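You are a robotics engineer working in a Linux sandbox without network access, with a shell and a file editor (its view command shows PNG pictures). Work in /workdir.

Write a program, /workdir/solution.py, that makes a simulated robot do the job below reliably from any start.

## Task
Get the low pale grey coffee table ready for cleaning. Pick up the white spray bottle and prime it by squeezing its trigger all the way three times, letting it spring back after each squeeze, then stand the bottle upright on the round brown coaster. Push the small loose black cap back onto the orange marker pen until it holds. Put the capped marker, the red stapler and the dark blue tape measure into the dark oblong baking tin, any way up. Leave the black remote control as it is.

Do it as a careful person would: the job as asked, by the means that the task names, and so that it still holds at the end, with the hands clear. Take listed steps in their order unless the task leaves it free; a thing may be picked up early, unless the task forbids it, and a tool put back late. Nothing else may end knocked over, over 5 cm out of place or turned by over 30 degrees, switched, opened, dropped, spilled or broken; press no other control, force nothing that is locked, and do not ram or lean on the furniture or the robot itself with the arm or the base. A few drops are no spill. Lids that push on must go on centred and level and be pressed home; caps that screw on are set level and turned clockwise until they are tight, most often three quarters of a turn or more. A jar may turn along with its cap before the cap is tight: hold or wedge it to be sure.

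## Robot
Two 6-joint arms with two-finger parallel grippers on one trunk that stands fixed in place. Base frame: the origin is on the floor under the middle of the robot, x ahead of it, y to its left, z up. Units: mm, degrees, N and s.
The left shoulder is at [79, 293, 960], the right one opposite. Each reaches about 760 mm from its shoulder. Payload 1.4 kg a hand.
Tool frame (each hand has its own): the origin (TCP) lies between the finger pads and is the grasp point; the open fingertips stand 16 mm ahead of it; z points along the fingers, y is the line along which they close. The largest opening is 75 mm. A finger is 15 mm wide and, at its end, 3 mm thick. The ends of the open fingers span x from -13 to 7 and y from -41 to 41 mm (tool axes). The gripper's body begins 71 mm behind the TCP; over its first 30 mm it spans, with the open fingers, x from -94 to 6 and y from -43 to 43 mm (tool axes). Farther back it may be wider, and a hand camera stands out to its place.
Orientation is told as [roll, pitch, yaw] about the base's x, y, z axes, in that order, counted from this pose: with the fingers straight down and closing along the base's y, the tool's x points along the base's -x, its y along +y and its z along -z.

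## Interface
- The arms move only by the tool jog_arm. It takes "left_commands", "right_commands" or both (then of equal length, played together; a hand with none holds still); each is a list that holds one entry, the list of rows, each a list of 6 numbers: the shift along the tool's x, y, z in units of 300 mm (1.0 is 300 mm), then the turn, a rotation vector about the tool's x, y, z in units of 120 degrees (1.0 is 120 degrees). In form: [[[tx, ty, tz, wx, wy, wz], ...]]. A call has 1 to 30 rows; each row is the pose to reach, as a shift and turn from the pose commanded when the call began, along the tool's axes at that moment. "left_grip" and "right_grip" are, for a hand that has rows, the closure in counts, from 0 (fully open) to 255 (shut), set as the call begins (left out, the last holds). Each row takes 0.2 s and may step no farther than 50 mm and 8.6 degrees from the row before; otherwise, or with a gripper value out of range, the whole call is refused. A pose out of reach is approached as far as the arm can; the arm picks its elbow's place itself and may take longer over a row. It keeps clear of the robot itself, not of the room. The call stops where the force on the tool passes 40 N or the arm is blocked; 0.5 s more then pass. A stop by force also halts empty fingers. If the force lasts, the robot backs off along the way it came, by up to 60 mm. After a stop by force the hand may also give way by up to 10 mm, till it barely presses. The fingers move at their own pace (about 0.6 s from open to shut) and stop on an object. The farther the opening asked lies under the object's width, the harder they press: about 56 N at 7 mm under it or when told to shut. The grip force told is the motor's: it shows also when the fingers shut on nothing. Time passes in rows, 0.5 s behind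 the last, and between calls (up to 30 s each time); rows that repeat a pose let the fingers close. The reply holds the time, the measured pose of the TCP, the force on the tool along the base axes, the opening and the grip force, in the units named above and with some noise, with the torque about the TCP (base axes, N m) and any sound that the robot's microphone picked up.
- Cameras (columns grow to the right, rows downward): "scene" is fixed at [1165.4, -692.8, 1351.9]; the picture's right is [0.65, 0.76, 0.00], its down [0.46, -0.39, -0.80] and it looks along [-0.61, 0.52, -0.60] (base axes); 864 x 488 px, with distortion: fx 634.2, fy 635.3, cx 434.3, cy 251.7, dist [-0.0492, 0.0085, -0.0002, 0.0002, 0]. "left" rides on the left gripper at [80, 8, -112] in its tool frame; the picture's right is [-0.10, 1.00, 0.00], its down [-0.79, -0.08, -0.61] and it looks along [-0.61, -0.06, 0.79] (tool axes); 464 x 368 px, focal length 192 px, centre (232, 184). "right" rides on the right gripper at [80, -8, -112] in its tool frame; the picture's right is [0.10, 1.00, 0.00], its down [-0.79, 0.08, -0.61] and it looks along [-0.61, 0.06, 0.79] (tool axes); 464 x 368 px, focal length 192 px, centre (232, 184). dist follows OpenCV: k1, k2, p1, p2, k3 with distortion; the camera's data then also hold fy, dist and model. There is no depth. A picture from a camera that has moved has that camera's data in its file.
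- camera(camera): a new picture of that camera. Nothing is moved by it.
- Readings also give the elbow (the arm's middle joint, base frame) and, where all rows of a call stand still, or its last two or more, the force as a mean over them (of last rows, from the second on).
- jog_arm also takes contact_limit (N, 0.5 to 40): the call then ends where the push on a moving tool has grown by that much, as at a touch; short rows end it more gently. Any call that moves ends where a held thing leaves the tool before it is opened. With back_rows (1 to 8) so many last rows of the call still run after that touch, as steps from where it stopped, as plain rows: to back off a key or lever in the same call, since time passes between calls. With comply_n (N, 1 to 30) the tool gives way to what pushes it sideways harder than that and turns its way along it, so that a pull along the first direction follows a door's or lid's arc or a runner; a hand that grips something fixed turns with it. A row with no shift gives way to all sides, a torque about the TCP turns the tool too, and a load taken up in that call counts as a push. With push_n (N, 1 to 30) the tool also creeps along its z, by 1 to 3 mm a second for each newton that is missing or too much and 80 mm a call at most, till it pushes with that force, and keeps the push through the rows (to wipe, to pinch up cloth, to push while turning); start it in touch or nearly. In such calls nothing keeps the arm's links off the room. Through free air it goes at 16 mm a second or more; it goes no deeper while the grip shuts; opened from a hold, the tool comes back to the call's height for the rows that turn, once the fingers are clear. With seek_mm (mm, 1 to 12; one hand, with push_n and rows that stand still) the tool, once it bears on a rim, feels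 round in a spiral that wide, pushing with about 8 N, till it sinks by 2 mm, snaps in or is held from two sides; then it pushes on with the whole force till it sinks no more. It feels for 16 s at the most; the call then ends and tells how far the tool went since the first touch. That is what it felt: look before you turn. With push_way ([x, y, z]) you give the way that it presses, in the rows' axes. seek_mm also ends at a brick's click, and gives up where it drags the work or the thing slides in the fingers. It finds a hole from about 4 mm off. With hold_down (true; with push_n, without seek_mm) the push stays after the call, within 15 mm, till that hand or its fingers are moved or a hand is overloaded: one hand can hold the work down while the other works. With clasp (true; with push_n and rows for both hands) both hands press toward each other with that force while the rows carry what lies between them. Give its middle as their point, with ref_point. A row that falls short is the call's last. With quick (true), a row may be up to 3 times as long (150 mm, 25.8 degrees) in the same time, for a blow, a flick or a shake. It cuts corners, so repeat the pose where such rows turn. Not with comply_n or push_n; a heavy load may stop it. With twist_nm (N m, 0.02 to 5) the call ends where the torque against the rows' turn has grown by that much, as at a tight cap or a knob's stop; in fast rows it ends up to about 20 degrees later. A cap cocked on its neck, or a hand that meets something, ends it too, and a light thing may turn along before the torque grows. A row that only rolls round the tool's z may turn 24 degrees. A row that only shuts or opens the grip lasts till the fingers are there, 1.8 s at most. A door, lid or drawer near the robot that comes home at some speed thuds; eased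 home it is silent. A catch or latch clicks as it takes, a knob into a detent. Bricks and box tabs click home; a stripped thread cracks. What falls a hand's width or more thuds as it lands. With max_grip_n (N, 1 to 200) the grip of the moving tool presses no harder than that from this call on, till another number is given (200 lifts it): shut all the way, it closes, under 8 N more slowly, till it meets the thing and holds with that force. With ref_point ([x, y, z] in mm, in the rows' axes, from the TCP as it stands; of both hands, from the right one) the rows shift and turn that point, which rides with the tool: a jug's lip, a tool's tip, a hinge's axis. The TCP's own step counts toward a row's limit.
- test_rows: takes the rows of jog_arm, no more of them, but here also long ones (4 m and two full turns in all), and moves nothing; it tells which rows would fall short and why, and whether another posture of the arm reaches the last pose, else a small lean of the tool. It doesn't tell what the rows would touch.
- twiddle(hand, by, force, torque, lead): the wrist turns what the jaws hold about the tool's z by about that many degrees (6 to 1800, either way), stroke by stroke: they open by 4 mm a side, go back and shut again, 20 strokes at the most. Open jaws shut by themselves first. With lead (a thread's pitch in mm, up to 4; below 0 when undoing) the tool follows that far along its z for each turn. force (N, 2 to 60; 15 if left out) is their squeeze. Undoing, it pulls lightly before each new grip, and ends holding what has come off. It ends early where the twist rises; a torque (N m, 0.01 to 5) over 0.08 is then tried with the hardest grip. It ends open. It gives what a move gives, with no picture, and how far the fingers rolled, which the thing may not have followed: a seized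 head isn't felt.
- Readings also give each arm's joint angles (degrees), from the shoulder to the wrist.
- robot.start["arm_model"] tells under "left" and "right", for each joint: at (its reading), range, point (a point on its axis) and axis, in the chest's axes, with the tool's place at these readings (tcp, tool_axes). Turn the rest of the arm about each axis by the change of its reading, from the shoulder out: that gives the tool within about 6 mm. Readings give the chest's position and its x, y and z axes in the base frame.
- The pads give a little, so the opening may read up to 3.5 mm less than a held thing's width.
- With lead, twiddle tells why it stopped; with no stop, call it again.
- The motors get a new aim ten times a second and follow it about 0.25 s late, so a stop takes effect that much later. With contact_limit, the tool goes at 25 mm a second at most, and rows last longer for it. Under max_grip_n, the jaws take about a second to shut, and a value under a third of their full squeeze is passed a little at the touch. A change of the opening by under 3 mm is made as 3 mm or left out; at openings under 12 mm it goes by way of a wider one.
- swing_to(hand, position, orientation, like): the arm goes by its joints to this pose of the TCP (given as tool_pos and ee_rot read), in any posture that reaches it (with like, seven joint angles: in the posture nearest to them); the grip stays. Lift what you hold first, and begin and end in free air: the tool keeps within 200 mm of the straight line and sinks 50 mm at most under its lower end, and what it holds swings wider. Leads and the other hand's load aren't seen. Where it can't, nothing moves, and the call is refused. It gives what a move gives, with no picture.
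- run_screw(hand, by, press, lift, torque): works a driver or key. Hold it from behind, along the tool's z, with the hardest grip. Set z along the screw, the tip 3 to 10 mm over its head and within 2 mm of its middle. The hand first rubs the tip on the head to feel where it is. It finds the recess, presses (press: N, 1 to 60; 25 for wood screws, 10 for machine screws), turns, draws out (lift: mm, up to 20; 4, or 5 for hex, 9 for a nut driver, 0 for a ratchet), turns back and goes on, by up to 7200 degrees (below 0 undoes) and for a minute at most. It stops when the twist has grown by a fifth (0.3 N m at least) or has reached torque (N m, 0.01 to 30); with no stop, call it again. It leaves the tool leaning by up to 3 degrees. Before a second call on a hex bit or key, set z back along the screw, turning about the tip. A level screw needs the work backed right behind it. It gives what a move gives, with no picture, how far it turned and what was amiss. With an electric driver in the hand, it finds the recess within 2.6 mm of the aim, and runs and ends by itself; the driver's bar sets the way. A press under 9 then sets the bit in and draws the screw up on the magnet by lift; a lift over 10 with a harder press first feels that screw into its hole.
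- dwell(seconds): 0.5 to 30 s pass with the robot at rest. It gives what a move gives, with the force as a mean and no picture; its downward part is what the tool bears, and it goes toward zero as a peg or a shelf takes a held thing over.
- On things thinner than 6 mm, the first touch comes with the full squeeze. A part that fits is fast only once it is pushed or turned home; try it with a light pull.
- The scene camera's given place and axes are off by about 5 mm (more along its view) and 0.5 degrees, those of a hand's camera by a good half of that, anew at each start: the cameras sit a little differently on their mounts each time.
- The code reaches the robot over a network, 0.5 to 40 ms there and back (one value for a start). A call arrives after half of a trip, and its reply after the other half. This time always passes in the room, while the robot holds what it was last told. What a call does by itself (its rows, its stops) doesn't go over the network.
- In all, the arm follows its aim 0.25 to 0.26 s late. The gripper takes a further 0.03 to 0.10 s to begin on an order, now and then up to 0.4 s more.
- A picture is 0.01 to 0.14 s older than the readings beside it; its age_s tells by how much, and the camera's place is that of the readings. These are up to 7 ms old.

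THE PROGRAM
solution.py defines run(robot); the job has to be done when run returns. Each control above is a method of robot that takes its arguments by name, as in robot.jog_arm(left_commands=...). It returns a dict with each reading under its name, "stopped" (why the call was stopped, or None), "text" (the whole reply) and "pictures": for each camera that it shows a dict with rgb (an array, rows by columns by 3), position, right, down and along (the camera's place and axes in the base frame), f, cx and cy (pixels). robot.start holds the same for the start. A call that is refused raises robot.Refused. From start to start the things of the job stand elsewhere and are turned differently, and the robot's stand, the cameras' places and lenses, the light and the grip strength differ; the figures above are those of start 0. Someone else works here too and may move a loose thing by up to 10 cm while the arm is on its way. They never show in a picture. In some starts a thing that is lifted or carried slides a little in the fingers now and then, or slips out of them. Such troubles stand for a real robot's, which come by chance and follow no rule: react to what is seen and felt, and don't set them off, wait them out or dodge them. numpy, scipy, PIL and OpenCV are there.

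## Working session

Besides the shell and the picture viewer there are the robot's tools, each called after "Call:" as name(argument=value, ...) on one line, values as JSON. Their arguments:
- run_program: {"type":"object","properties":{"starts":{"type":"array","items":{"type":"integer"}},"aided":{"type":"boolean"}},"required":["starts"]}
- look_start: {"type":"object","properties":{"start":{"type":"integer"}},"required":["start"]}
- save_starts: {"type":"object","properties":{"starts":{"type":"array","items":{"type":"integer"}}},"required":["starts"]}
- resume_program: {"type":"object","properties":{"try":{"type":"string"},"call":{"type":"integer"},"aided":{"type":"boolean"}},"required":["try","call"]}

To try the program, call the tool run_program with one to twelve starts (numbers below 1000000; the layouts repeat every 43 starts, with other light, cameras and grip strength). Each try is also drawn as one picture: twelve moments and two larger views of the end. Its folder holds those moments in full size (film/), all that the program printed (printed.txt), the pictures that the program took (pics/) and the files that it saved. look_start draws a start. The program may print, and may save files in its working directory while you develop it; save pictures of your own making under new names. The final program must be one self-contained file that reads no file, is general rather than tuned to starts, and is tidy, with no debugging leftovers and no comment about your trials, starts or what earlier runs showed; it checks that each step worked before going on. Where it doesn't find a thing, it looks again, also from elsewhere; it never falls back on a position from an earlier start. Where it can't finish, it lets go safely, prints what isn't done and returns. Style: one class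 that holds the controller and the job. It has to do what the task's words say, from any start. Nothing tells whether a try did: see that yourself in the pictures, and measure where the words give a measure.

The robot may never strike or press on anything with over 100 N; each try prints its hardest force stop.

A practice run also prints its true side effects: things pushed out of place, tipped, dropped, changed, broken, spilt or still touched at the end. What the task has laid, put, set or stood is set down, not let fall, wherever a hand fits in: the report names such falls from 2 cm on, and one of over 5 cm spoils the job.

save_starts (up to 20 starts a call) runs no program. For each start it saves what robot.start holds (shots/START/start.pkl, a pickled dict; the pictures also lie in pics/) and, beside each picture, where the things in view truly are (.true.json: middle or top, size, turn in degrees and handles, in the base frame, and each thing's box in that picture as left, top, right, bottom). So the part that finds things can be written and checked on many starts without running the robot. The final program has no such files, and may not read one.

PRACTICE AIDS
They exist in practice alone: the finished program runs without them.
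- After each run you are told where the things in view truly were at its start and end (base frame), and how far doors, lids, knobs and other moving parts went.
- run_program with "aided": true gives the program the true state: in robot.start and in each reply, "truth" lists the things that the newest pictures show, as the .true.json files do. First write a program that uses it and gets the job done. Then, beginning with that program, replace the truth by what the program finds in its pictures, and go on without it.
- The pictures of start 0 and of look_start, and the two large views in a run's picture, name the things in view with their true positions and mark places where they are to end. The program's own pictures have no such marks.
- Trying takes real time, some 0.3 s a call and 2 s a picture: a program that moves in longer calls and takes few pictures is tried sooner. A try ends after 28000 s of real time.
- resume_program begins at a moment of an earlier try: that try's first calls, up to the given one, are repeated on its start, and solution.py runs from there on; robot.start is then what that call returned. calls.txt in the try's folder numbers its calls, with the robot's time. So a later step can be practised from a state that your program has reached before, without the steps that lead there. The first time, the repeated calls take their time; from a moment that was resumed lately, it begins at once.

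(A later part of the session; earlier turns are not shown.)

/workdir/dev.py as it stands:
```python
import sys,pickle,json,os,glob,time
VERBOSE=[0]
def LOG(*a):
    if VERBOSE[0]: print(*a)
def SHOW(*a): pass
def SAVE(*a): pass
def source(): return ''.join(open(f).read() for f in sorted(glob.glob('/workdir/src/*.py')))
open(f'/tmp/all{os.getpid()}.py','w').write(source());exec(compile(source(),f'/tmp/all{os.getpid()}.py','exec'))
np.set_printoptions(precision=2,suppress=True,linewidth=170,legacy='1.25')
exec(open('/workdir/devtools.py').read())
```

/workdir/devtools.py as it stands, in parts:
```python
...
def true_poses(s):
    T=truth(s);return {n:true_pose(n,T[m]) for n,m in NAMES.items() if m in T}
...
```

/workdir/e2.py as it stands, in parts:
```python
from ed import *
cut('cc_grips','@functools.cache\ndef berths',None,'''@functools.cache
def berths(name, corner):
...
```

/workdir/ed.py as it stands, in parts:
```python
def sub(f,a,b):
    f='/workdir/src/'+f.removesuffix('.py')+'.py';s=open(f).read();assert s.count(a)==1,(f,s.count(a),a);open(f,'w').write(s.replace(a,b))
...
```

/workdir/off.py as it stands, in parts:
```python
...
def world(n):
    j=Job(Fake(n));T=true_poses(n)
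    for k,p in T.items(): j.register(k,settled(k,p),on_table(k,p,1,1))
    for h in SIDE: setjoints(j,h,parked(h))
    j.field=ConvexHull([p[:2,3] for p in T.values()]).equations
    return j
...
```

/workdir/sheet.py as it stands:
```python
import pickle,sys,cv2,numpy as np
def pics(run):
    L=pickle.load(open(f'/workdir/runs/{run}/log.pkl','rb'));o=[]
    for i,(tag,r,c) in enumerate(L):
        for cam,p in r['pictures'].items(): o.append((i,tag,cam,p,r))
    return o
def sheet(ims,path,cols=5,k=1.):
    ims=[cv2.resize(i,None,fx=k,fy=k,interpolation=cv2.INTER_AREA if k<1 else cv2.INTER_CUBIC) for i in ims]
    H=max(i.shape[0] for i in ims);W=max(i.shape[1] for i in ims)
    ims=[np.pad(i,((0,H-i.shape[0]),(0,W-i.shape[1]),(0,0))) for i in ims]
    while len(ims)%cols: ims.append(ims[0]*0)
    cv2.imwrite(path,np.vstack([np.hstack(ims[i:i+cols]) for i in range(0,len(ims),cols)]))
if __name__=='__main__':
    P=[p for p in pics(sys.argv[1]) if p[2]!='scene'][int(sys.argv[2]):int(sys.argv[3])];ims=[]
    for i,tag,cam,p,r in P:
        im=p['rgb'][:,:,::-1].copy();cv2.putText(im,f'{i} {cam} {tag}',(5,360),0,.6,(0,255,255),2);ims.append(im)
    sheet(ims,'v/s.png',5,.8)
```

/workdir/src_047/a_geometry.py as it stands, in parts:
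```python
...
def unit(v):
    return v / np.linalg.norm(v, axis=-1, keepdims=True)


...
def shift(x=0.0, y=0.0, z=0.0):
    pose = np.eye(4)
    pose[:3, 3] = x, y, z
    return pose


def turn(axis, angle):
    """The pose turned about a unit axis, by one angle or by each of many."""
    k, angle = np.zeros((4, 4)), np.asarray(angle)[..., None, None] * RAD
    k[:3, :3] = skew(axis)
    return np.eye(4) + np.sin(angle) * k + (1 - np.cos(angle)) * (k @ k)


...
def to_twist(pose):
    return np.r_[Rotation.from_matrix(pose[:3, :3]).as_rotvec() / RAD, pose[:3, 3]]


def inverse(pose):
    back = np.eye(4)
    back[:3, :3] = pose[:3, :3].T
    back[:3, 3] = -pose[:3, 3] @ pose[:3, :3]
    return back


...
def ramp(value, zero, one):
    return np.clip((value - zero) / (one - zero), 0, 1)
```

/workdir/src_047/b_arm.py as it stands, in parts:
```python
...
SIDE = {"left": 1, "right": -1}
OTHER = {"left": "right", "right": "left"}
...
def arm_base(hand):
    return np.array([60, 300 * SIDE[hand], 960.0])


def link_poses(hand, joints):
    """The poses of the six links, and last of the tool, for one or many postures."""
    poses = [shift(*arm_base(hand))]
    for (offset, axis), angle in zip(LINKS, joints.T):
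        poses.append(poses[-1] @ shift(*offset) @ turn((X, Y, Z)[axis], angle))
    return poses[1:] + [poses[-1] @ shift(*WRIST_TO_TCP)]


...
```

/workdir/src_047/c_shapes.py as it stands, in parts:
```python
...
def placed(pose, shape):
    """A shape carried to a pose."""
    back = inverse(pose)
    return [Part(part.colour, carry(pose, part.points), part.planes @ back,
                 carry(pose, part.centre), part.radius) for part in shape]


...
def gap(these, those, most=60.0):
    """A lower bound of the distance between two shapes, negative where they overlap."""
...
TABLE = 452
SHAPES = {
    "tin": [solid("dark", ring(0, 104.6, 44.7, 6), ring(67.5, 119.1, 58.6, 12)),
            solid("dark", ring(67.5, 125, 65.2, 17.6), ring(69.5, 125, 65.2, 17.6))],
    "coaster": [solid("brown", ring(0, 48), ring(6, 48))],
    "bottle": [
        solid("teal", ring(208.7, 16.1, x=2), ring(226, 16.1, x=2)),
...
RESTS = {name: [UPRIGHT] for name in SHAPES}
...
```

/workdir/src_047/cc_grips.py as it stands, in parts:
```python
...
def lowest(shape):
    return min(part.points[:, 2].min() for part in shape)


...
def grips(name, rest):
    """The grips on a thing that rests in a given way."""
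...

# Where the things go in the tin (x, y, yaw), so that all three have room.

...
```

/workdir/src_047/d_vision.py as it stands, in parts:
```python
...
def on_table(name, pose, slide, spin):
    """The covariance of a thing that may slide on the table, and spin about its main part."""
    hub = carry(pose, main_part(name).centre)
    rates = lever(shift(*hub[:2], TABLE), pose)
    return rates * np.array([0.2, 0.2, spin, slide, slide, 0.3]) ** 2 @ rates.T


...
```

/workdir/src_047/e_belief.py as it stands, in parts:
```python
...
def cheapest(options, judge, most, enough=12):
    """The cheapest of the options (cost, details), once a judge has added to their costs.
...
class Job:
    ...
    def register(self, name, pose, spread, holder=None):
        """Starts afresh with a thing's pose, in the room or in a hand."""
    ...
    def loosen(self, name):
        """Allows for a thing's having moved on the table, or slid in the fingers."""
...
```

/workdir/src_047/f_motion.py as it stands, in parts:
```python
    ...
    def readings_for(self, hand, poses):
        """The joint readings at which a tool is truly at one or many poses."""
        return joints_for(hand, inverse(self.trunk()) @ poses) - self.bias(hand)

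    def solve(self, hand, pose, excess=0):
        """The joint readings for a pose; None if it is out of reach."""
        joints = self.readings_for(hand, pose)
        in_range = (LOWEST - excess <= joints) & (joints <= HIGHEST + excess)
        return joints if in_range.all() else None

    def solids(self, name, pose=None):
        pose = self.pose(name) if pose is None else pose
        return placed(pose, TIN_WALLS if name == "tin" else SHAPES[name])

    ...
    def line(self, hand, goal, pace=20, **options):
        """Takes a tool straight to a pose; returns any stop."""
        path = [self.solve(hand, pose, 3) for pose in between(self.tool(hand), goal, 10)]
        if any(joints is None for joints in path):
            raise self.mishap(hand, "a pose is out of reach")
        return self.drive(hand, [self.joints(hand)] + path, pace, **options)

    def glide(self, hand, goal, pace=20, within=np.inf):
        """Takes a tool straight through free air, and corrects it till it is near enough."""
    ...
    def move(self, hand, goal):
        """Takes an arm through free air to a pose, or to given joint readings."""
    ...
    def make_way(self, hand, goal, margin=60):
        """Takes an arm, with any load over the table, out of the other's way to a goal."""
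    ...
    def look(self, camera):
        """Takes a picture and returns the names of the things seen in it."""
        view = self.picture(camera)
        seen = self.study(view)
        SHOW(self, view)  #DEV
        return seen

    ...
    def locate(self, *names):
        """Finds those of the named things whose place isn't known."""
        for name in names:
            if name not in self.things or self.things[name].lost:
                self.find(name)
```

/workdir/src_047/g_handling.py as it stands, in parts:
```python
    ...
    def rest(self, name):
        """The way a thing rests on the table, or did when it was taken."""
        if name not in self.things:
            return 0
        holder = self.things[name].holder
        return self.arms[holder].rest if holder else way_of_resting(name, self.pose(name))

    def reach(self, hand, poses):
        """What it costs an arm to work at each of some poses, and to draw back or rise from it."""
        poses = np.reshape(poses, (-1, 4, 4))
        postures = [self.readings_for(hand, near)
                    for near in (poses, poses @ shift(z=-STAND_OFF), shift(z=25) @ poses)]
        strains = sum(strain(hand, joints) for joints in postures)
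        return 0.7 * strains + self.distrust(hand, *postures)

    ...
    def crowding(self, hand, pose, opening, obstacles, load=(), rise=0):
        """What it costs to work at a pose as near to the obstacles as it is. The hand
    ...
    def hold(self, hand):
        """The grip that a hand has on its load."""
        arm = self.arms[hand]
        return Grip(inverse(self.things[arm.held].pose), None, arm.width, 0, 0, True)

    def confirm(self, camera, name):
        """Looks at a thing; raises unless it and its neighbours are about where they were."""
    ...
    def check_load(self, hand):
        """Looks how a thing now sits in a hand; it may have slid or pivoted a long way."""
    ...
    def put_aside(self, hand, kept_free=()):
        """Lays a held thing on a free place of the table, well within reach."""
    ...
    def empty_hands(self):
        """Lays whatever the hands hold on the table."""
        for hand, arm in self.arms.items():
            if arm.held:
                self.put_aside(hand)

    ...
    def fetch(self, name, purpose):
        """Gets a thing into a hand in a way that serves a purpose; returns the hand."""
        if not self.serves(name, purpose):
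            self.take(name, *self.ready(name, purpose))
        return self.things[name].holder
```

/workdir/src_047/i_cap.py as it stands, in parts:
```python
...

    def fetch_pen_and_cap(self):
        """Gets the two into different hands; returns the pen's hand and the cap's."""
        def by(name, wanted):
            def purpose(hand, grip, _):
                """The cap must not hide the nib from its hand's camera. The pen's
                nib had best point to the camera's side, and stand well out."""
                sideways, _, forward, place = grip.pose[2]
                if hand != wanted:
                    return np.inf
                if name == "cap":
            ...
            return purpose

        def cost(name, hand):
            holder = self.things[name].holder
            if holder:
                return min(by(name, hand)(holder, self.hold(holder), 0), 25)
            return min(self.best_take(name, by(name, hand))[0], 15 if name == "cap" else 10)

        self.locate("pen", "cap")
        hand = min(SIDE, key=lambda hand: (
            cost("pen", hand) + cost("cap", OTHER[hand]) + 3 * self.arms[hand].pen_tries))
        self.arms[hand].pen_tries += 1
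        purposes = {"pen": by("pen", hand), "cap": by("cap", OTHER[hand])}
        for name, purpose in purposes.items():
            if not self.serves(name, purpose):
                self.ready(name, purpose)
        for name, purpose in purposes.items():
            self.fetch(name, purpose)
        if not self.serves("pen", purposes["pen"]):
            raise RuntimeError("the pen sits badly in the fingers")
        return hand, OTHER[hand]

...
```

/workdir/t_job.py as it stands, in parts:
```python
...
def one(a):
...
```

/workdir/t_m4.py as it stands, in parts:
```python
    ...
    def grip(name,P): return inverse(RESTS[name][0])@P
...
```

```bash
cd /workdir && cat t_job.py; cat > t_far.py <<'E'
from off import *
rows=[]
for n in range(42):
    try: T=true_poses(n)
    except Exception as e: print(n,e);continue
    rows.append((n,{k:round(min(np.linalg.norm((p[:3,3]-arm_base(h))[:2]) for h in SIDE)) for k,p in T.items()}))
for k in ('cap','pen','tape','stapler','bottle','coaster','tin'):
    print(k,sorted([(r[k],n) for n,r in rows if k in r],reverse=True)[:7],len([1 for n,r in rows if k in r]))
for g in grips('cap',0)[:0]: print(g.cost)
j=world(32)
print(j.things.keys())
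for r in range(600,640,3):
    pose=shift(*(arm_base('left')[:2]+r*unit(np.array([592,-200.]))),0)@RESTS['cap'][0]
    c=j.reach('left',pose@np.array([g.entry for g in grips('cap',0)]))
    print(r,np.isfinite(c).sum(),c.min())
E
OMP_NUM_THREADS=1 timeout 300 python t_far.py; grep -n "true_poses" -A22 devtools.py | head -50
```

```text
from off import *
import sys,multiprocessing,io,contextlib
spy();G=Job.route.__closure__[0].cell_contents.__globals__
def one(a):
    n,seed=a;L=[];G['LOG']=globals()['LOG']=lambda *a:L.append(a);sys.modules['off'].LOG=G['LOG'];G['CHECK']=lambda *a:0;G['traceback']=__import__('traceback')
    j=world(n);r=np.random.default_rng(seed*100+n)
    j.error[j.slot['trunk']]=r.normal(0,[.3,.4,1.5,7,7,3])+[0,-1.2,0,0,0,-5]
    for h in SIDE: j.error[j.slot[h,'offset']]=r.normal(0,[1.8,.7,1,2.3,1.6,2.8]);j.arms[h].command=tool_at(h,parked(h));j.arms[h].adrift=False
    j.robot=d=Dry(j);d.w=50;j.reply=dict(j.reply,text='',stopped=None)
    j.look=lambda c:set(j.things);j.check_load=lambda h:0;j.sight_tip=lambda c:True;y0=j.pose('pen')[1,3];fl=n in(3,13);j.field=ConvexHull([*(j.pose(k)[:2,3] for k in j.things),*box((360 if fl else j.pose('pen')[0,3]-130,560),(max(y0-230,-310),310),(0,))[:,:2]]).equations;j.survey=lambda:0
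    take,sg=j.take,j.set_grip
    def take2(name,hand,grip): d.w=grip.width;take(name,hand,grip);d.w=50
    def sg2(hand,o,*a): sg(hand,o if o else d.w)
    j.take,j.set_grip=take2,sg2
    def ph(a,b): j.line(b,j.in_line(0,j.tool(b)));return True
    j.press_home=ph
    if PRE: PRE(j,r)
    t=time.time()
    with contextlib.redirect_stdout(io.StringIO()) as o: j.run()
    tk=' '.join(l[1][:3]+l[2][0].upper() for l in L if l[0]=='take');tr=list(dict.fromkeys(str(l[1])+'@'+'>'.join(f for f,_ in l[2][-4:]) for l in L if l[0]=='TROUBLE'))
    np_=[l for l in L if l[0]=='NOPATH'][:1]
    return f"{n:2d} {time.time()-t:3.0f}s {tk} {'' if 'is done' in o.getvalue() else o.getvalue().splitlines()[-1][:90]} {tr[:3] or ''} {np_ or ''}"
PRE=None
if __name__=='__main__':
    os.chdir('/tmp');seed=int(sys.argv[1]);ns=list(map(int,sys.argv[2:])) or range(30)
    with multiprocessing.Pool(2) as p:
        for s in p.imap(one,[(n,seed) for n in ns]): print(s,flush=True)
cap [(625, 32), (597, 13), (591, 3), (442, 39), (428, 18), (413, 17), (404, 12)] 42
pen [(569, 39), (531, 12), (501, 17), (498, 32), (497, 18), (482, 9), (477, 29)] 42
tape [(492, 36), (492, 30), (461, 32), (453, 20), (450, 24), (446, 35), (438, 13)] 42
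stapler [(592, 3), (514, 12), (502, 17), (498, 31), (493, 13), (485, 25), (468, 36)] 42
bottle [(660, 4), (650, 36), (639, 6), (638, 17), (637, 14), (633, 23), (633, 1)] 42
coaster [(684, 39), (684, 17), (666, 35), (666, 9), (665, 7), (660, 21), (651, 10)] 42
tin [(601, 32), (518, 13), (501, 3), (471, 17), (460, 23), (452, 0), (440, 36)] 42
dict_keys(['bottle', 'coaster', 'pen', 'cap', 'tin', 'stapler', 'tape', 'remote'])
600 32 0.47262372717392687
603 25 0.5943574757608354
606 15 0.7553592644032786
609 8 0.9795878345596731
612 4 1.2979625564746966
615 0 inf
618 0 inf
621 0 inf
624 0 inf
627 0 inf
630 0 inf
633 0 inf
636 0 inf
639 0 inf
12:def true_poses(s):
13-    T=truth(s);return {n:true_pose(n,T[m]) for n,m in NAMES.items() if m in T}
14-def draw(im,view,shape,seen,k=1,col=(0,255,0),off=(0,0)):
15-    for p in shape:
16-        c=carry(seen,p.points)
17-        if c[:,2].min()>5:
18-            h=cv2.convexHull(((project(view,c)-off+.5)*k-.5).astype(np.float32));cv2.polylines(im,[np.rint(np.clip(h,-9999,9999)*16).astype(np.int32)],True,col,1,cv2.LINE_AA,4)
19-def perr(n,A,B):
20-    d=np.linalg.norm(A[:2,3]-B[:2,3]);k=2 if n=='pen' else 0;a=wrap(heading(A[:2,k])-heading(B[:2,k]))
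21-    if n in('tin','remote'): a=(a+90)%180-90
22-    if n in('cap','coaster'): a=0
23-    return d,a
24-def overlay(j,view,text='',names=None,k=2):
25-    k=k if view.camera in SIDE else max(1,k//2);rgb=view.raw['rgb'] if view.camera in SIDE else view.rgb.astype(np.uint8)
26-    im=cv2.resize(rgb[:300 if view.camera in SIDE else 999,:,::-1].copy(),None,fx=k,fy=k,interpolation=cv2.INTER_CUBIC);back=inverse(j.eye(view.camera))
27-    for n in j.things if names is None else names: draw(im,view,[p for p in SHAPES[n] if p.colour or n!='bottle' or names is None],back@j.pose(n),k)
28-    for h in SIDE: draw(im,view,placed(j.tool(h),fingers(j.opening(h)))[::3],back,k,(0,200,255))
29-    cv2.putText(im,text,(5,im.shape[0]-8),0,.7,(0,255,255),2);return im
```

```bash
cd /workdir && grep -rh "would fall short" runs/*/log.txt 2>/dev/null | cut -c1-420 | sort | uniq | head -20; ls runs | awk -F_ '{print $1}' | sort -u | tr '\n' ' '; grep -l "no way to get hold" runs/*/printed.txt
```

```text
  38.1 left hand would fall short: row 25, 26 (row 25: joint 6 at its end (1 is at the shoulder); short by 3.0 mm and 147.0 degrees; another posture of the arm reaches the last pose)
  81.2 right hand would fall short: row 5, 6, 7 (row 5: the arm would meet the other arm; short by 6.0 mm and 0.0 degrees; no clear posture reaches the last pose from here; it does with the tool turned by [1.0, 3.0, 15.0] degrees about the base axes)
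  86.3 left hand would fall short: row 6, 7 (row 6: the arm would meet the other arm; short by 6.0 mm and 0.0 degrees; no clear posture reaches the last pose from here; it does with the tool turned by [15.0, 0.0, 0.0] degrees about the base axes)
  90.0 left hand would fall short: row 5, 6, 7 (row 5: the arm would meet the other arm; short by 4.0 mm and 0.0 degrees; no clear posture reaches the last pose from here; it does with the tool turned by [15.0, 0.0, -1.0] degrees about the base axes)
  90.1 right hand would fall short: row 6, 7 (row 6: the arm would meet the other arm; short by 6.0 mm and 0.0 degrees; no clear posture reaches the last pose from here; it does with the tool turned by [-1.0, -4.0, -15.0] degrees about the base axes)
  96.4 left hand would fall short: row 3, 4, 5, 6, 7 (row 3: the arm would meet the other arm; short by 6.0 mm and 0.0 degrees; no clear posture reaches the last pose from here; it does with the tool turned by [9.0, -5.0, 10.0] degrees about the base axes)
 107.3 left hand would fall short: row 5, 6, 7 (row 5: the arm would meet the other arm; short by 4.0 mm and 0.0 degrees; no clear posture reaches the last pose from here; it does with the tool turned by [15.0, -3.0, 0.0] degrees about the base axes)
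 108.5 right hand would fall short: row 6, 7, 8 (row 6: the arm would meet the other arm; short by 4.0 mm and 0.0 degrees; no clear posture reaches the last pose from here; it does with the tool turned by [12.0, 3.0, 9.0] degrees about the base axes)
 114.5 left hand would fall short: row 6, 7, 8 (row 6: the arm would meet the other arm; short by 8.0 mm and 1.0 degrees; no clear posture reaches the last pose from here; it does with the tool turned by [-15.0, 1.0, 0.0] degrees about the base axes)
 127.9 left hand would fall short: row 6, 7 (row 6: the arm would meet the other arm; short by 5.0 mm and 0.0 degrees; no clear posture reaches the last pose from here; it does with the tool turned by [15.0, 0.0, 0.0] degrees about the base axes)
 144.2 left hand would fall short: row 5, 6, 7 (row 5: the arm would meet the other arm; short by 8.0 mm and 0.0 degrees; no clear posture reaches the last pose from here; it does with the tool turned by [15.0, -3.0, 0.0] degrees about the base axes)
 164.9 left hand would fall short: row 5, 6, 7 (row 5: the arm would meet the other arm; short by 4.0 mm and 0.0 degrees; no clear posture reaches the last pose from here; it does with the tool turned by [15.0, 0.0, 0.0] degrees about the base axes)
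 179.1 left hand would fall short: row 2, 3, 4, 5, 6 (row 2: the arm would meet the robot's body; short by 5.0 mm and 0.0 degrees; no clear posture reaches the last pose from here)
 190.9 left hand would fall short: row 2, 3, 4, 5, 6 (row 2: the arm would meet the robot's body; short by 4.0 mm and 0.0 degrees; no clear posture reaches the last pose from here)
 201.0 left hand would fall short: row 2, 3, 4, 5, 6 (row 2: the arm would meet the robot's body; short by 5.0 mm and 0.0 degrees; no clear posture reaches the last pose from here)
 211.8 left hand would fall short: row 2, 3, 4, 5, 6 (row 2: the arm would meet the robot's body; short by 4.0 mm and 0.0 degrees; no clear posture reaches the last pose from here)
 221.6 left hand would fall short: row 7, 8 (row 7: joint 2 at its end (1 is at the shoulder); short by 4.0 mm and 0.0 degrees; no clear posture reaches the last pose from here)
 223.6 left hand would fall short: row 2, 3, 4, 5, 6 (row 2: the arm would meet the robot's body; short by 4.0 mm and 0.0 degrees; no clear posture reaches the last pose from here)
 232.9 left hand would fall short: row 10, 11, 12, 13, 14, 15, 16, 17, 18, 19 (row 10: the arm is stretched; short by 6.0 mm and 1.0 degrees; no clear posture reaches the last pose from here; it does with the tool turned by [-12.0, -20.0, 19.0] degrees about the base axes)
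 234.3 left hand would fall short: row 2, 3, 4, 5, 6 (row 2: the arm would meet the robot's body; short by 4.0 mm and 0.0 degrees; no clear posture reaches the last pose from here)
003 004 005 006 007 008 009 010 011 012 013 014 015 016 017 018 019 020 021 022 023 024 025 026 027 028 029 030 031 032 033 034 035 036 038 039 040 041 042 043 044 045 046 047 runs/021_start0/printed.txt
runs/021_start1/printed.txt
runs/021_start4/printed.txt
runs/024_start4/printed.txt
runs/030_start3/printed.txt
runs/047_start32/printed.txt
```

```bash
cd /workdir && cat src/e_belief.py; cat ed.py; cat hooks.py
```

```text
# What is known of the room and the robot, and how far it is trusted.

PLAIN_THINGS = ("bottle", "stapler", "pen", "coaster", "tin")
FAINT_THINGS = ("tape", "remote", "cap")
SURE_ENOUGH = {"cap": 0.82, "tin": 0.68, "tape": 0.68}
SURVEY = [(330, 350, 0, 0, 0), (440, 280, -10, 12, 0), (400, 150, -50, 8, -40),
          (310, 130, -30, -5, 30)]
CHEST = shift(z=960)
MIDDLE = np.array([360, 0])
STAND_OFF, RELEASE = 75, 14
CARRY_HEIGHTS = 30, 45, 105
# For each base: from how high a thing is set down on it, and from how high without a check.
DESCENTS = {None: (25, 12), "coaster": (25, 12), "tin": (85, 26)}
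CENTRED, ON_COASTER = 14, 28  # how far the bottle may be off the middle of the coaster
ATTEMPTS = 10
FIRST_PUSH, MOST_PUSH = 3, 30  # N
ENTERED = 3.5  # how far short of home the cap reads, at most, once the pen's nose is in
SLACK = 0.25
DOUBTS = {"trunk": [0.5, 1.2, 2.2, 10, 10, 6], ("scene", "mount"): [0.5, 0.5, 0.5, 5, 5, 9]}
for _hand in SIDE:
    DOUBTS[_hand, "offset"] = [2.5] * 6
    DOUBTS[_hand, "slack"] = [SLACK] * 6
    DOUBTS[_hand, "mount"] = [0.25, 0.25, 0.25, 3, 3, 5]


def tool_reading(reply, hand):
    pose = shift(*reply[hand + "_tool_pos"])
    pose[:3, :3] = Rotation.from_euler("xyz", reply[hand + "_ee_rot"], degrees=True).as_matrix()
    return pose @ FINGERS_DOWN


def joint_reading(reply, hand):
    angles, sign = reply[hand + "_joint angles"], -SIDE[hand]
    return np.array([sign * angles[0], angles[1], angles[3], angles[4],
                     sign * (angles[5] - 90), sign * angles[6]])


def cheapest(options, judge, most, enough=12):
    """The cheapest of the options (cost, details), once a judge has added to their costs.

    The judge sees so many at the most, and none after enough of them passed.
    With none to be judged they count as they are. The cost is infinite if none will do.
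    """
    options = sorted(options, key=lambda option: option[0])
    best = options[0] if options and not most else (np.inf, None, None)
    for cost, *details in options[:most]:
        if cost + 0.05 >= best[0] or not enough:
            break
        cost += judge(*details)
        enough -= cost < np.inf
        best = min(best, (cost, *details), key=lambda option: option[0])
    return best


def any_grip(*_):
    """The purpose that every hand and grip serves."""
    return 0


class Job:
    """The controller of the two arms, and the job that it does with them."""

    def __init__(self, robot):
        self.robot = robot
        self.reply = robot.start
        self.slot = {key: slice(6 * i, 6 * i + 6) for i, key in enumerate([*DOUBTS, *SHAPES])}
        self.prior = np.diag(np.r_[np.ravel(list(DOUBTS.values())), np.zeros(6 * len(SHAPES))] ** 2)
        self.forget()
        self.packed, self.field = {}, None
        self.squeezes, self.tip, self.troubles, self.heard = 0, np.eye(4), [], ""
        self.random = np.random.default_rng(0)
        self.mounts = {}
        for camera, picture in robot.start["pictures"].items():
            carrier = tool_reading(robot.start, camera) if camera in SIDE else np.eye(4)
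            self.mounts[camera] = inverse(carrier) @ make_view(camera, picture).given
        self.arms = {hand: SimpleNamespace(
            command=tool_reading(robot.start, hand), adrift=True, way=np.zeros(6),
            sag=np.zeros(6), held=None, width=0, rest=0, mishaps=[], pen_tries=0) for hand in SIDE}

    # Where everything is. One Kalman filter holds the errors of the robot's
    # readings and the places of the things, on the table or in a hand.

    def forget(self):
        self.error, self.spread, self.things = np.zeros(len(self.prior)), self.prior.copy(), {}

    def joints(self, hand):
        return joint_reading(self.reply, hand)

    def opening(self, hand):
        return self.reply[hand + "_width"]

    def trunk(self):
        return CHEST @ from_twist(self.error[self.slot["trunk"]]) @ inverse(CHEST)

    def bias(self, hand):
        return self.error[self.slot[hand, "offset"]] + self.error[self.slot[hand, "slack"]]

    def links(self, hand, joints=None):
        """Where the links and the tool truly are at given joint readings."""
        joints = self.joints(hand) if joints is None else joints
        return self.trunk() @ np.array(link_poses(hand, joints + self.bias(hand)))

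    def tool(self, hand):
        """The true pose of a hand; for anything else, the frame of the room."""
        return self.links(hand)[6] if hand in SIDE else np.eye(4)

    def eye(self, camera):
        twist = self.error[self.slot[camera, "mount"]]
        return self.tool(camera) @ self.mounts[camera] @ from_twist(twist)

    def pose(self, name):
        return self.tool(self.things[name].holder) @ self.things[name].pose

    def rates(self, hand, body):
        """How a body that rides on a hand moves with each unknown."""
        rates = np.zeros((6, len(self.error)))
        if hand in SIDE:
            joints = np.array([lever(link, body)[:, axis]
                               for link, (_, axis) in zip(self.links(hand), LINKS)]).T
            rates[:, self.slot[hand, "offset"]] = rates[:, self.slot[hand, "slack"]] = joints
            rates[:, self.slot["trunk"]] = lever(CHEST, body)
        return rates

    def note(self, reply):
        """Takes in new readings. The farther an arm went, the less its old slack tells."""
        for hand in SIDE:
            went = abs(joint_reading(reply, hand) - self.joints(hand)).sum()
            keep = np.exp(-went / 80) * (1 - 0.08 * ramp(went, 0.3, 2))
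            slot = self.slot[hand, "slack"]
            self.error[slot] *= keep
            self.spread[slot] *= keep
            self.spread[:, slot] *= keep
            self.spread[slot, slot] += (1 - keep**2) * SLACK**2 * np.eye(6)
        self.reply = reply
        self.heard += "".join(line for line in reply["text"].splitlines()
                              if line.startswith("heard"))

    def register(self, name, pose, spread, holder=None):
        """Starts afresh with a thing's pose, in the room or in a hand."""
        slot = self.slot[name]
        self.spread[slot] = self.spread[:, slot] = 0
        self.spread[slot, slot] = spread
        thing = self.things.setdefault(name, SimpleNamespace(handled=False, lead=0))
        thing.pose, thing.holder, thing.handled = pose, holder, thing.handled or holder is not None
        thing.sightings, thing.lost, thing.astray, thing.sought = 0, False, False, False

    def lose(self, name):
        """Notes that a thing has surely moved or fallen over, so that only a search finds it."""
        thing = self.things[name]
        thing.lost = thing.astray = thing.handled = True

    def correct(self, rates, weight, pull):
        gain = self.spread @ rates.T @ np.linalg.inv(
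            np.eye(len(pull)) + weight @ rates @ self.spread @ rates.T)
        self.error += gain @ pull
        self.spread -= gain @ weight @ rates @ self.spread
        self.spread = (self.spread + self.spread.T) / 2
        for name, thing in self.things.items():
            thing.pose = thing.pose @ from_twist(self.error[self.slot[name]])
            self.error[self.slot[name]] = 0

    def clear_view(self, view, name):
        """The pixels where nothing else that is known gets in the way of a thing."""
        back = inverse(self.eye(view.camera))
        covers, neighbours = [(placed(back, TRUNK)[0], 10)], []
        for hand in SIDE:
            parts = arm_shape(back @ self.links(hand), self.opening(hand))
            if hand == view.camera:
                covers += [(part, 0.7) for part in [parts[4], *parts[-6:]]]
            elif name in self.things and self.things[name].holder == hand:
                covers += [(part, 1) for part in parts[-6::3]]
                neighbours += [(part, 4) for part in parts[:-6] + parts[-5:-3] + parts[-2:]]
            else:
                covers += [(part, 10) for part in parts[:-6]] + [(part, 3) for part in parts[-6:]]
        poses = {other: self.pose(other) for other in self.things if other != name}
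        poses.update({other: self.pose("tin") @ pose for other, pose in self.packed.items()})
        for other, pose in poses.items():
            (covers if other == "pen" else neighbours).extend(
                (part, 1.5) for part in placed(back @ pose, SHAPES[other]))
        # What lies behind a thing matters only if the thing has no strong colour.
        faint = main_part(name).colour in ("dark", "brown")
        depth = (back @ self.pose(name))[2, 3] if name in self.things and not faint else np.inf
        covers += [(part, margin) for part, margin in neighbours if part.centre[2] < depth]
        clear = clear_of(view, covers)
        if view.camera in SIDE:
            clear[290:] = False
        return clear

    def match(self, view, name):
        """Fits a known thing to a picture: True if it is there, False if it is
        plainly not, None if the picture doesn't tell."""
        thing, pose, eye = self.things[name], self.pose(name), self.eye(view.camera)
        if thing.astray:
            return False
        if name == "tin" and unit(eye[:3, 3] - carry(pose, 69 * Z))[2] < 0.3:
            return None  # Its mouth is seen edge-on.
        rates = self.rates(thing.holder, pose) - self.rates(view.camera, pose)
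        rates[:, self.slot[name]] += np.eye(6)
        rates[:, self.slot[view.camera, "mount"]] -= lever(eye, pose)
        spread, clear = rates @ self.spread @ rates.T, self.clear_view(view, name)
        fits = [fit_shape(view, shapes[name], inverse(eye) @ pose, spread, clear, name)
                for shapes in (SHAPES, EDGES) if name in shapes]
        fit = max(filter(None, fits), key=lambda fit: fit.quality, default=None)
        LOG('match', view.camera, name, fit and (round(fit.quality,2), round(fit.shown,2), round(fit.surprise,1)))  #DEV
        if is_sound(fit, 0.12 if name == "cap" and thing.holder else 0.3):
            self.correct(rates, fit.weight, fit.pull)
            thing.sightings, thing.lost = thing.sightings + 1, False
            return True
        if fit and fit.shown > (0.35 if name == "tin" else 0.6):
            if fit.quality < 0.45 * ramp(fit.shown, 0.15, 0.6) or fit.surprise > 20:
                return False
        return None

    def match_fingers(self, view):
        """Learns from a hand's own fingers how its camera sits."""
        eye, tool = self.eye(view.camera), self.tool(view.camera)
        rates = np.zeros((6, len(self.error)))
        rates[:, self.slot[view.camera, "mount"]] = -lever(eye, tool)
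        fit = fit_shape(view, fingers(self.opening(view.camera)), inverse(eye) @ tool,
                        rates @ self.spread @ rates.T, clear_of(view, []))
        LOG('match', view.camera, 'fingers', fit and (round(fit.quality,2), round(fit.shown,2), round(fit.surprise,1)))  #DEV
        if fit and fit.quality > 0.85 and fit.surprise < 20:
            self.correct(rates, fit.weight, fit.pull)

    def seek(self, view, name, within):
        """Searches a picture for a thing on the table, round where it last was."""
        known = self.things.get(name)
        rests = RESTS[name] if known and known.handled else RESTS[name][:1]
        near, within = (self.pose(name)[:2, 3], within) if known else (0, np.inf)
        score, pose = search(*self.sight(view, name), name, rests, near, within)
        LOG('seek', view.camera, name, round(score,2), None if pose is None else (pose[:3,3].round(), round(heading(pose[:2,0]+pose[:2,2]))))  #DEV
        if known and score > 0.5:
            pose = min(pose @ turn(Z, range(0, 360, SYMMETRY.get(name, 360))),
                       key=lambda twin: apart(twin, known.pose)[1])
            if np.max(apart(pose, known.pose)) <= 12:
                known.lost = known.astray = False
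        if score < SURE_ENOUGH.get(name, 0.72):
            return False
        self.register(name, pose, on_table(name, pose, 12, 6))
        self.things[name].lead = 0
        self.match(view, name)
        return True

    def sight(self, view, name):
        return view, self.eye(view.camera), self.clear_view(view, name)

    def loosen(self, name):
        """Allows for a thing's having moved on the table, or slid in the fingers."""
        thing = self.things[name]
        if thing.holder:
            self.register(name, thing.pose, in_hand(thing.pose), thing.holder)
        else:
            pose = settled(name, thing.pose)
            self.register(name, pose, on_table(name, pose, 10, 5))

    def recover(self, view, name, within):
        """Looks round the place of a thing that isn't there; returns whether it was found."""
        # The tin seldom shows whole, as a search needs it; a looser fit follows a nudge.
        if name == "tin" and not self.things[name].lost:
            self.loosen(name)
            if self.match(view, name):
                return True
        self.things[name].lost = True
        return self.seek(view, name, within)

    def find_nib(self, view):
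        """Turns the pen end for end if it has fitted the last pictures plainly better so."""
        _, eye, clear = self.sight(view, "pen")
        seen, flip = inverse(eye) @ self.pose("pen"), shift(z=-9) @ turn(X, 180)
        spread = np.diag([1.0, 1, 0, 1, 1, 6])
        fit, flipped = (fit_shape(view, SHAPES["pen"], pose, spread, clear, "pen")
                        for pose in (seen, seen @ flip))
        pen = self.things["pen"]
        if fit and flipped:
            pen.lead = min(pen.lead + fit.quality - flipped.quality, 0.35)
            LOG('nib', round(fit.quality - flipped.quality, 2), round(pen.lead, 2))  #DEV
        if pen.lead < -0.11:
            LOG('nib flipped')  #DEV
            pen.pose, pen.lead = pen.pose @ flip, -pen.lead
            self.loosen("pen")
            self.match(view, "pen")

    def study(self, view, within=180):
        """Updates every thing in a picture and returns the names of those seen.

        One that is plainly not at its place is sought within a distance of it.
        """
        verdicts = dict.fromkeys(self.things)
        for _ in range(2):
            for name in SHAPES:
                if name in verdicts and not verdicts[name]:
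                    verdicts[name] = self.match(view, name)
            if not any(verdicts.values()):
                break
        for name, verdict in verdicts.items():
            if verdict is False and within and not self.things[name].holder:
                verdicts[name] = self.recover(view, name, within)
        if verdicts.get("pen") and view.camera != OTHER.get(self.things["pen"].holder):
            self.find_nib(view)
        return {name for name, verdict in verdicts.items() if verdict}

def sub(f,a,b):
    f='/workdir/src/'+f.removesuffix('.py')+'.py';s=open(f).read();assert s.count(a)==1,(f,s.count(a),a);open(f,'w').write(s.replace(a,b))
def cut(f,a,z,b):
    """replace from a up to (not including) z"""
    f='/workdir/src/'+f.removesuffix('.py')+'.py';s=open(f).read();assert s.count(a)==1,(f,s.count(a),a);i=s.index(a);k=len(s) if z is None else s.index(z,i+1);open(f,'w').write(s[:i]+b+s[k:])
import pickle,json,os,sys,time,traceback,copy
_log=[];_n=[0];JOB=[None];_state=[None]
def LOG(*a):
    j=JOB[0]
    with open('log.txt','a') as f: print('%6.1f'%(j.reply['t'] if j else 0),*a,file=f)
def SAVE(n,o):
    pickle.dump([(r,{k:(v.astype(np.uint8) if k=='rgb' else v) for k,v in vars(w).items() if k in('camera',)},w.raw) for r,w in o] if n=='shots' else o,open(n+'.pkl','wb'))
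def STATE(j): return copy.deepcopy({k:v for k,v in vars(j).items() if k not in('robot',)}|{'reply':{k:v for k,v in j.reply.items() if k!='pictures'}})
def SHOW(j,view,tag=''):
    _n[0]+=1;os.makedirs('ov',exist_ok=True);cv2.imwrite('ov/%03d.jpg'%_n[0],overlay(j,view,'%d t=%.0f %s %s'%(_n[0],j.reply['t'],view.camera,tag)));LOG('PIC',_n[0],view.camera)
    pickle.dump((_state[0],view.camera,{**view.raw,'rgb':cv2.imencode('.png',view.raw['rgb'])[1]}),open('ov/%03d.pkl'%_n[0],'wb'))
    tr={t['name']:t for t in view.truth or []}
    if tr and any(t.holder for t in j.things.values()): LOG('truth',{m:(tr[m]['centre'],tr[m].get('yaw'),tr[m].get('tilt')) for n,m in NAMES.items() if m in tr and n in j.things and j.things[n].holder})
class Counted:
    def __init__(s,r): s.r=r;s.n=0;s.start=r.start;s.Refused=r.Refused
    def __getattr__(s,k):
        def f(**a):
            s.n+=1;r=getattr(s.r,k)(**a)
            for l in r['text'].split('\n'):
                if any(w in l for w in('sound','click','thud','microphone','heard')): LOG('SOUND',l)
            return r
        return f
def CHECK(j,name):
    pickle.dump(STATE(j),open(name+'.state','wb'));LOG('CHECKPOINT',name,'call',j.robot.n)
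def RESUME(robot,run,name):
    j=Job.__new__(Job);j.__dict__.update(pickle.load(open(f'/workdir/runs/{run}/{name}.state','rb')));j.robot=Counted(robot);JOB[0]=j;return j
def install():
    np.set_printoptions(precision=2,suppress=True,linewidth=200,legacy='1.25')
    init=Job.__init__;study=Job.study
    def init2(s,robot): init(s,Counted(robot));JOB[0]=s
    Job.__init__=init2
    def study2(s,view,*a,**k): _state[0]=STATE(s);return study(s,view,*a,**k)
    Job.study=study2
    def picture(s,camera):
        r=s.robot.camera(camera=camera);v=make_view(camera,r['pictures'][camera]);v.raw=r['pictures'][camera];v.truth=r.get('truth');return v
    Job.picture=picture
```

```bash
cd /workdir && cat > e1.py <<'E'
from ed import *
sub('cc_grips','''# Where the things go in the tin''','''# As a rake the pen slants down with either end, and passes over the origin.

RAKES = [turn(Y, pitch + dip) @ shift(z=-touch) @ turn(Z, spin)
         for pitch, touch in ((90, 24), (270, -42))
         for dip in (4, 10, 16, 22) for spin in range(0, 360, 15)]
RAKES = [shift(z=3 - lowest(placed(pose, SHAPES["pen"]))) @ pose for pose in RAKES]
RAKE_GAP = 28  # how far behind the cap's middle a stroke begins

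# Where the things go in the tin''')
sub('b_arm','''def link_poses(''','''def farness(pose):
    """How far a place on the table is from the nearer arm."""
    return min(np.linalg.norm((pose[:3, 3] - arm_base(hand))[:2]) for hand in SIDE)


def link_poses(''')
sub('i_cap','''    def fetch_pen_and_cap(self):
''','''    def cap_in_reach(self):
        entries = self.pose("cap") @ [grip.entry for grip in grips("cap", self.rest("cap"))]
        return self.things["cap"].holder or any(
            self.reach(hand, entries).min() < np.inf for hand in SIDE)

    def raker(self):
        """A function that finds the best stroke for the pen to draw the cap nearer
        with: the cost, the pen's first pose, and the way that it goes."""
        cap, obstacles = self.pose("cap"), self.obstacles("pen", "cap", *SIDE)
        taker, strokes = self.taker("cap", self.rest("cap"), any_grip, "pen"), []

        def ending(there):
            gain = farness(cap) - farness(there)
            if gain < 10 or gap(self.solids("cap", there), obstacles, 15) < 15:
                return np.inf
            return min(taker(there, 10)[0], 6) + 3 * ramp(gain, 55, 10)

        for yaw, side in itertools.product(range(0, 360, 10), (1, -1)):
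            frame = shift(*cap[:2, 3], TABLE) @ turn(Z, yaw)
            way = side * frame[:3, 1]
            cost, run = min((ending(shift(*run * way) @ cap), run) for run in (30, 55, 85))
            if cost < np.inf:
                start = shift(*-RAKE_GAP * way) @ frame
                strokes += [(cost, start @ pose, (RAKE_GAP - 14 + run) * way) for pose in RAKES]
        if not strokes:
            raise RuntimeError("no way to draw the cap nearer")
        costs, starts, ways = map(np.array, zip(*strokes))

        def best(hand, grip, most):
            def judge(start, way):
                load = self.solids("pen", inverse(grip.pose))
                return sum(self.crowding(hand, shift(*share * way) @ start @ grip.pose,
                                         grip.width, obstacles, load, 45) for share in (0, 0.5, 1))

            totals = costs + self.reach(hand, starts @ grip.pose)
            options = itertools.compress(zip(totals, starts, ways), totals < np.inf)
            return cheapest(options, judge, 3 * most, most // 5 + 1)

        return best

    def rake_cap(self):
        """Draws a cap that is beyond the fingers' reach nearer, by one stroke with the pen."""
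        raker, planned = self.raker(), self.pose("cap")
        hand = self.fetch("pen", lambda *way: raker(*way)[0])
        cost, start, way = raker(hand, self.hold(hand), 60)
        LOG('rake', hand, round(cost,2), cost < np.inf and (to_twist(start), way, self.readings_for(hand, start @ self.hold(hand).pose)))  #DEV
        if cost == np.inf:
            self.put_aside(hand)
            raise RuntimeError("the pen sits badly in the fingers")

        def tool(offset):
            offset = offset + (self.pose("cap") - planned)[:3, 3]
            return shift(*offset) @ start @ self.hold(hand).pose

        self.make_way(OTHER[hand], self.solve(hand, tool(0 * Z)))
        self.move(hand, tool(45 * Z))
        self.check_load(hand)
        self.loosen("cap")
        self.confirm(hand, "cap")
        self.glide(hand, tool(15 * Z), 8, 3)
        self.line(hand, tool(0 * Z), 5)
        self.look(hand)  #DEV
        self.things["cap"].handled = True
        self.line(hand, tool(way), 6)
        pose = shift(*way - (RAKE_GAP - 14) * unit(way)) @ self.pose("cap")
        self.register("cap", pose, on_table("cap", pose, 12, 6))
        self.glide(hand, shift(*45 * Z - 12 * unit(way)) @ self.tool(hand), 8)
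        if "cap" not in self.look(hand):
            self.look("scene")
        self.locate("cap")

    def fetch_pen_and_cap(self):
''')
sub('i_cap','''        self.locate("pen", "cap")
''','''        self.locate("pen", "cap")
        for _ in range(3):
            if not self.cap_in_reach():
                self.rake_cap()
                if self.cap_in_reach():
                    self.empty_hands()
''')
E
python e1.py && cat > t_rake.py <<'E'
import t_job
from t_job import *
def pre(j,r):
    G['CHECK']=lambda *a:0
    if len(sys.argv)>3:
        d=float(sys.argv[3]);p=j.pose('cap');h=min(SIDE,key=lambda h:np.linalg.norm(p[:3,3]-arm_base(h)));v=(p[:3,3]-arm_base(h))*[1,1,0]
        p=shift(*(d-np.linalg.norm(v))*unit(v))@p;j.register('cap',p,on_table('cap',p,1,1))
    j.prime_bottle=lambda:0
    old=G['LOG']
    def L(*a):
        old(*a)
        if a[0] in('rake','relay','ready'): print(*a,file=sys.stderr)
    G['LOG']=L
t_job.PRE=pre
os.chdir('/tmp');print(one((int(sys.argv[2]),int(sys.argv[1]))))
E
sed -i 's/fl=n in(3,13)/fl=n in(3,13,32)/' t_job.py; (OMP_NUM_THREADS=1 timeout 500 python t_rake.py 1 32 > /tmp/a1 2>&1 & OMP_NUM_THREADS=1 timeout 500 python t_rake.py 2 32 > /tmp/a2 2>&1; wait; cat /tmp/a1 /tmp/a2)
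```

```text
ready bottle 0.01
ready pen 1.91
ready cap inf
relay cap 9.64
ready cap 4.0
ready pen 1.91
ready cap 4.0
relay marker 11.99
ready marker 7.42
ready stapler 7.78
ready tape 5.13
32  32s botR capL penL capR marR staL tapR   
ready bottle 0.0
ready pen 2.13
ready cap inf
relay cap 3.85
ready cap 0.23
ready pen 2.13
ready cap 0.23
relay marker 14.64
ready marker 10.11
ready stapler 8.65
ready tape 5.85
32  38s botR capL penL capR marL staL tapR   
```

```bash
cd /workdir && for p in "3 32 630:4 32 640" "5 32 650:6 13 640" "7 3 635:8 32 660"; do IFS=: read a b <<<"$p"; (OMP_NUM_THREADS=1 timeout 180 python t_rake.py $a > /tmp/a1 2>&1 & OMP_NUM_THREADS=1 timeout 180 python t_rake.py $b > /tmp/a2 2>&1; wait; echo "== $a"; cat /tmp/a1; echo "== $b"; cat /tmp/a2); done
```

```text
== 3 32 630
ready bottle 0.0
ready pen 7.53
rake left 4.72 (array([  77.92,  -24.57, -107.45,  623.37,   64.02,  484.44]), array([-17.19,  97.5 ,   0.  ]), array([-11.43, 112.83,  35.16, -12.9 ,  12.28, -57.58]))
ready pen 1.88
ready cap 1.6
ready pen 1.88
ready cap 1.6
relay marker 11.47
ready marker 5.86
ready stapler 8.11
ready tape 4.07
32  30s botR penL penR capL marR staL tapR   
== 4 32 640
ready bottle 0.06
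ready pen 10.3
rake left 6.71 (array([  77.92,  -24.57, -107.45,  632.85,   60.82,  484.44]), array([-17.19,  97.5 ,   0.  ]), array([-13.95, 112.39,  39.79, -19.77,   8.14, -54.69]))
ready pen 1.86
ready cap 3.4
ready pen 1.86
ready cap 3.4
relay marker 13.66
ready marker 7.85
ready stapler 7.79
ready tape 5.38
32  31s botL penL penR capL marR staL tapR   
== 5 32 650
ready bottle 0.03
ready pen inf
relay pen inf
ready pen inf
relay pen inf
ready pen inf
relay pen inf
ready pen inf
ready pen inf
relay pen inf
ready pen inf
relay pen inf
ready pen inf
relay pen inf
ready pen inf
ready pen inf
== 6 13 640
ready bottle 0.06
ready pen 14.21
rake left 10.81 (array([-71.94,   9.47,  65.49, 645.93,  79.66, 484.44]), array([-38.11, -22.  ,  -0.  ]), array([-24.06, 112.35,  38.01, -15.73,  -1.14,  62.94]))
ready pen 6.28
ready cap inf
ready pen 6.83
ready cap inf
ready pen 6.28
ready cap inf
ready pen 6.83
ready cap inf
ready pen 6.28
ready cap inf
ready pen 6.83
ready cap inf
ready pen 6.28
ready cap inf
ready pen 6.83
ready cap inf
ready pen 6.28
ready cap inf
ready pen 6.83
ready cap inf
ready stapler 6.12
ready tape 2.9
ready pen 6.28
ready cap inf
ready pen 6.83
ready cap inf
ready pen 6.28
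ready cap inf
ready pen 6.83
ready cap inf
ready pen 6.28
ready cap inf
13  49s botR penL staL tapR Not done: cap the pen; put the marker in the tin ['no way to get hold of the cap@fetch_pen_and_cap>ready>relay>clear_beside', 'the pen has no cap on@<lambda>>stow'] 
== 7 3 635
ready bottle 0.03
ready pen inf
relay pen 12.75
ready pen 9.76
rake left 8.82 (array([101.6 ,  47.38,  -6.59, 654.18,  62.07, 479.6 ]), array([-41.35, -15.05,  -0.  ]), array([-21.65, 113.66,  47.54, -30.47, -12.67, -96.34]))
ready pen 0.86
ready cap inf
ready pen 0.86
ready cap inf
ready pen 0.86
ready cap inf
ready pen 0.86
ready cap inf
ready pen inf
relay pen 2.02
ready pen 0.35
ready cap inf
ready pen 0.35
ready cap inf
ready pen 0.35
ready cap inf
ready pen 0.35
ready cap inf
ready pen 0.35
ready cap inf
ready pen 0.35
ready cap inf
ready stapler inf
relay stapler 5.18
ready stapler 3.11
ready tape 3.12
ready pen 4.99
ready cap inf
ready pen 0.35
ready cap inf
ready pen 4.99
ready cap inf
ready pen 0.35
ready cap inf
ready pen 4.99
ready cap inf
 3  67s botR penL penL penR staL staR tapR Not done: cap the pen; put the marker in the tin ['no way to get hold of the cap@fetch_pen_and_cap>ready>relay>clear_beside', 'the pen has no cap on@<lambda>>stow'] 
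== 8 32 660
ready bottle 0.01
ready pen inf
relay pen inf
ready pen inf
relay pen inf
ready pen inf
relay pen inf
ready pen inf
ready pen inf
relay pen inf
ready pen inf
relay pen inf
ready pen inf
relay pen inf
ready pen inf
ready pen inf
relay pen inf
ready pen inf
relay pen inf
ready pen inf
relay pen inf
ready pen inf
ready pen inf
relay pen inf
ready pen inf
relay pen inf
ready pen inf
relay pen inf
ready pen inf
ready pen inf
relay pen inf
ready pen inf
relay pen inf
ready pen inf
relay pen inf
ready pen inf
ready pen inf
relay pen inf
ready pen inf
relay pen inf
ready pen inf
relay pen inf
ready pen inf
ready pen inf
relay pen inf
ready pen inf
relay pen inf
ready pen inf
relay pen inf
ready pen inf
ready pen inf
relay pen inf
ready pen inf
relay pen inf
ready pen inf
relay pen inf
ready pen inf
ready pen inf
relay pen inf
ready pen inf
```

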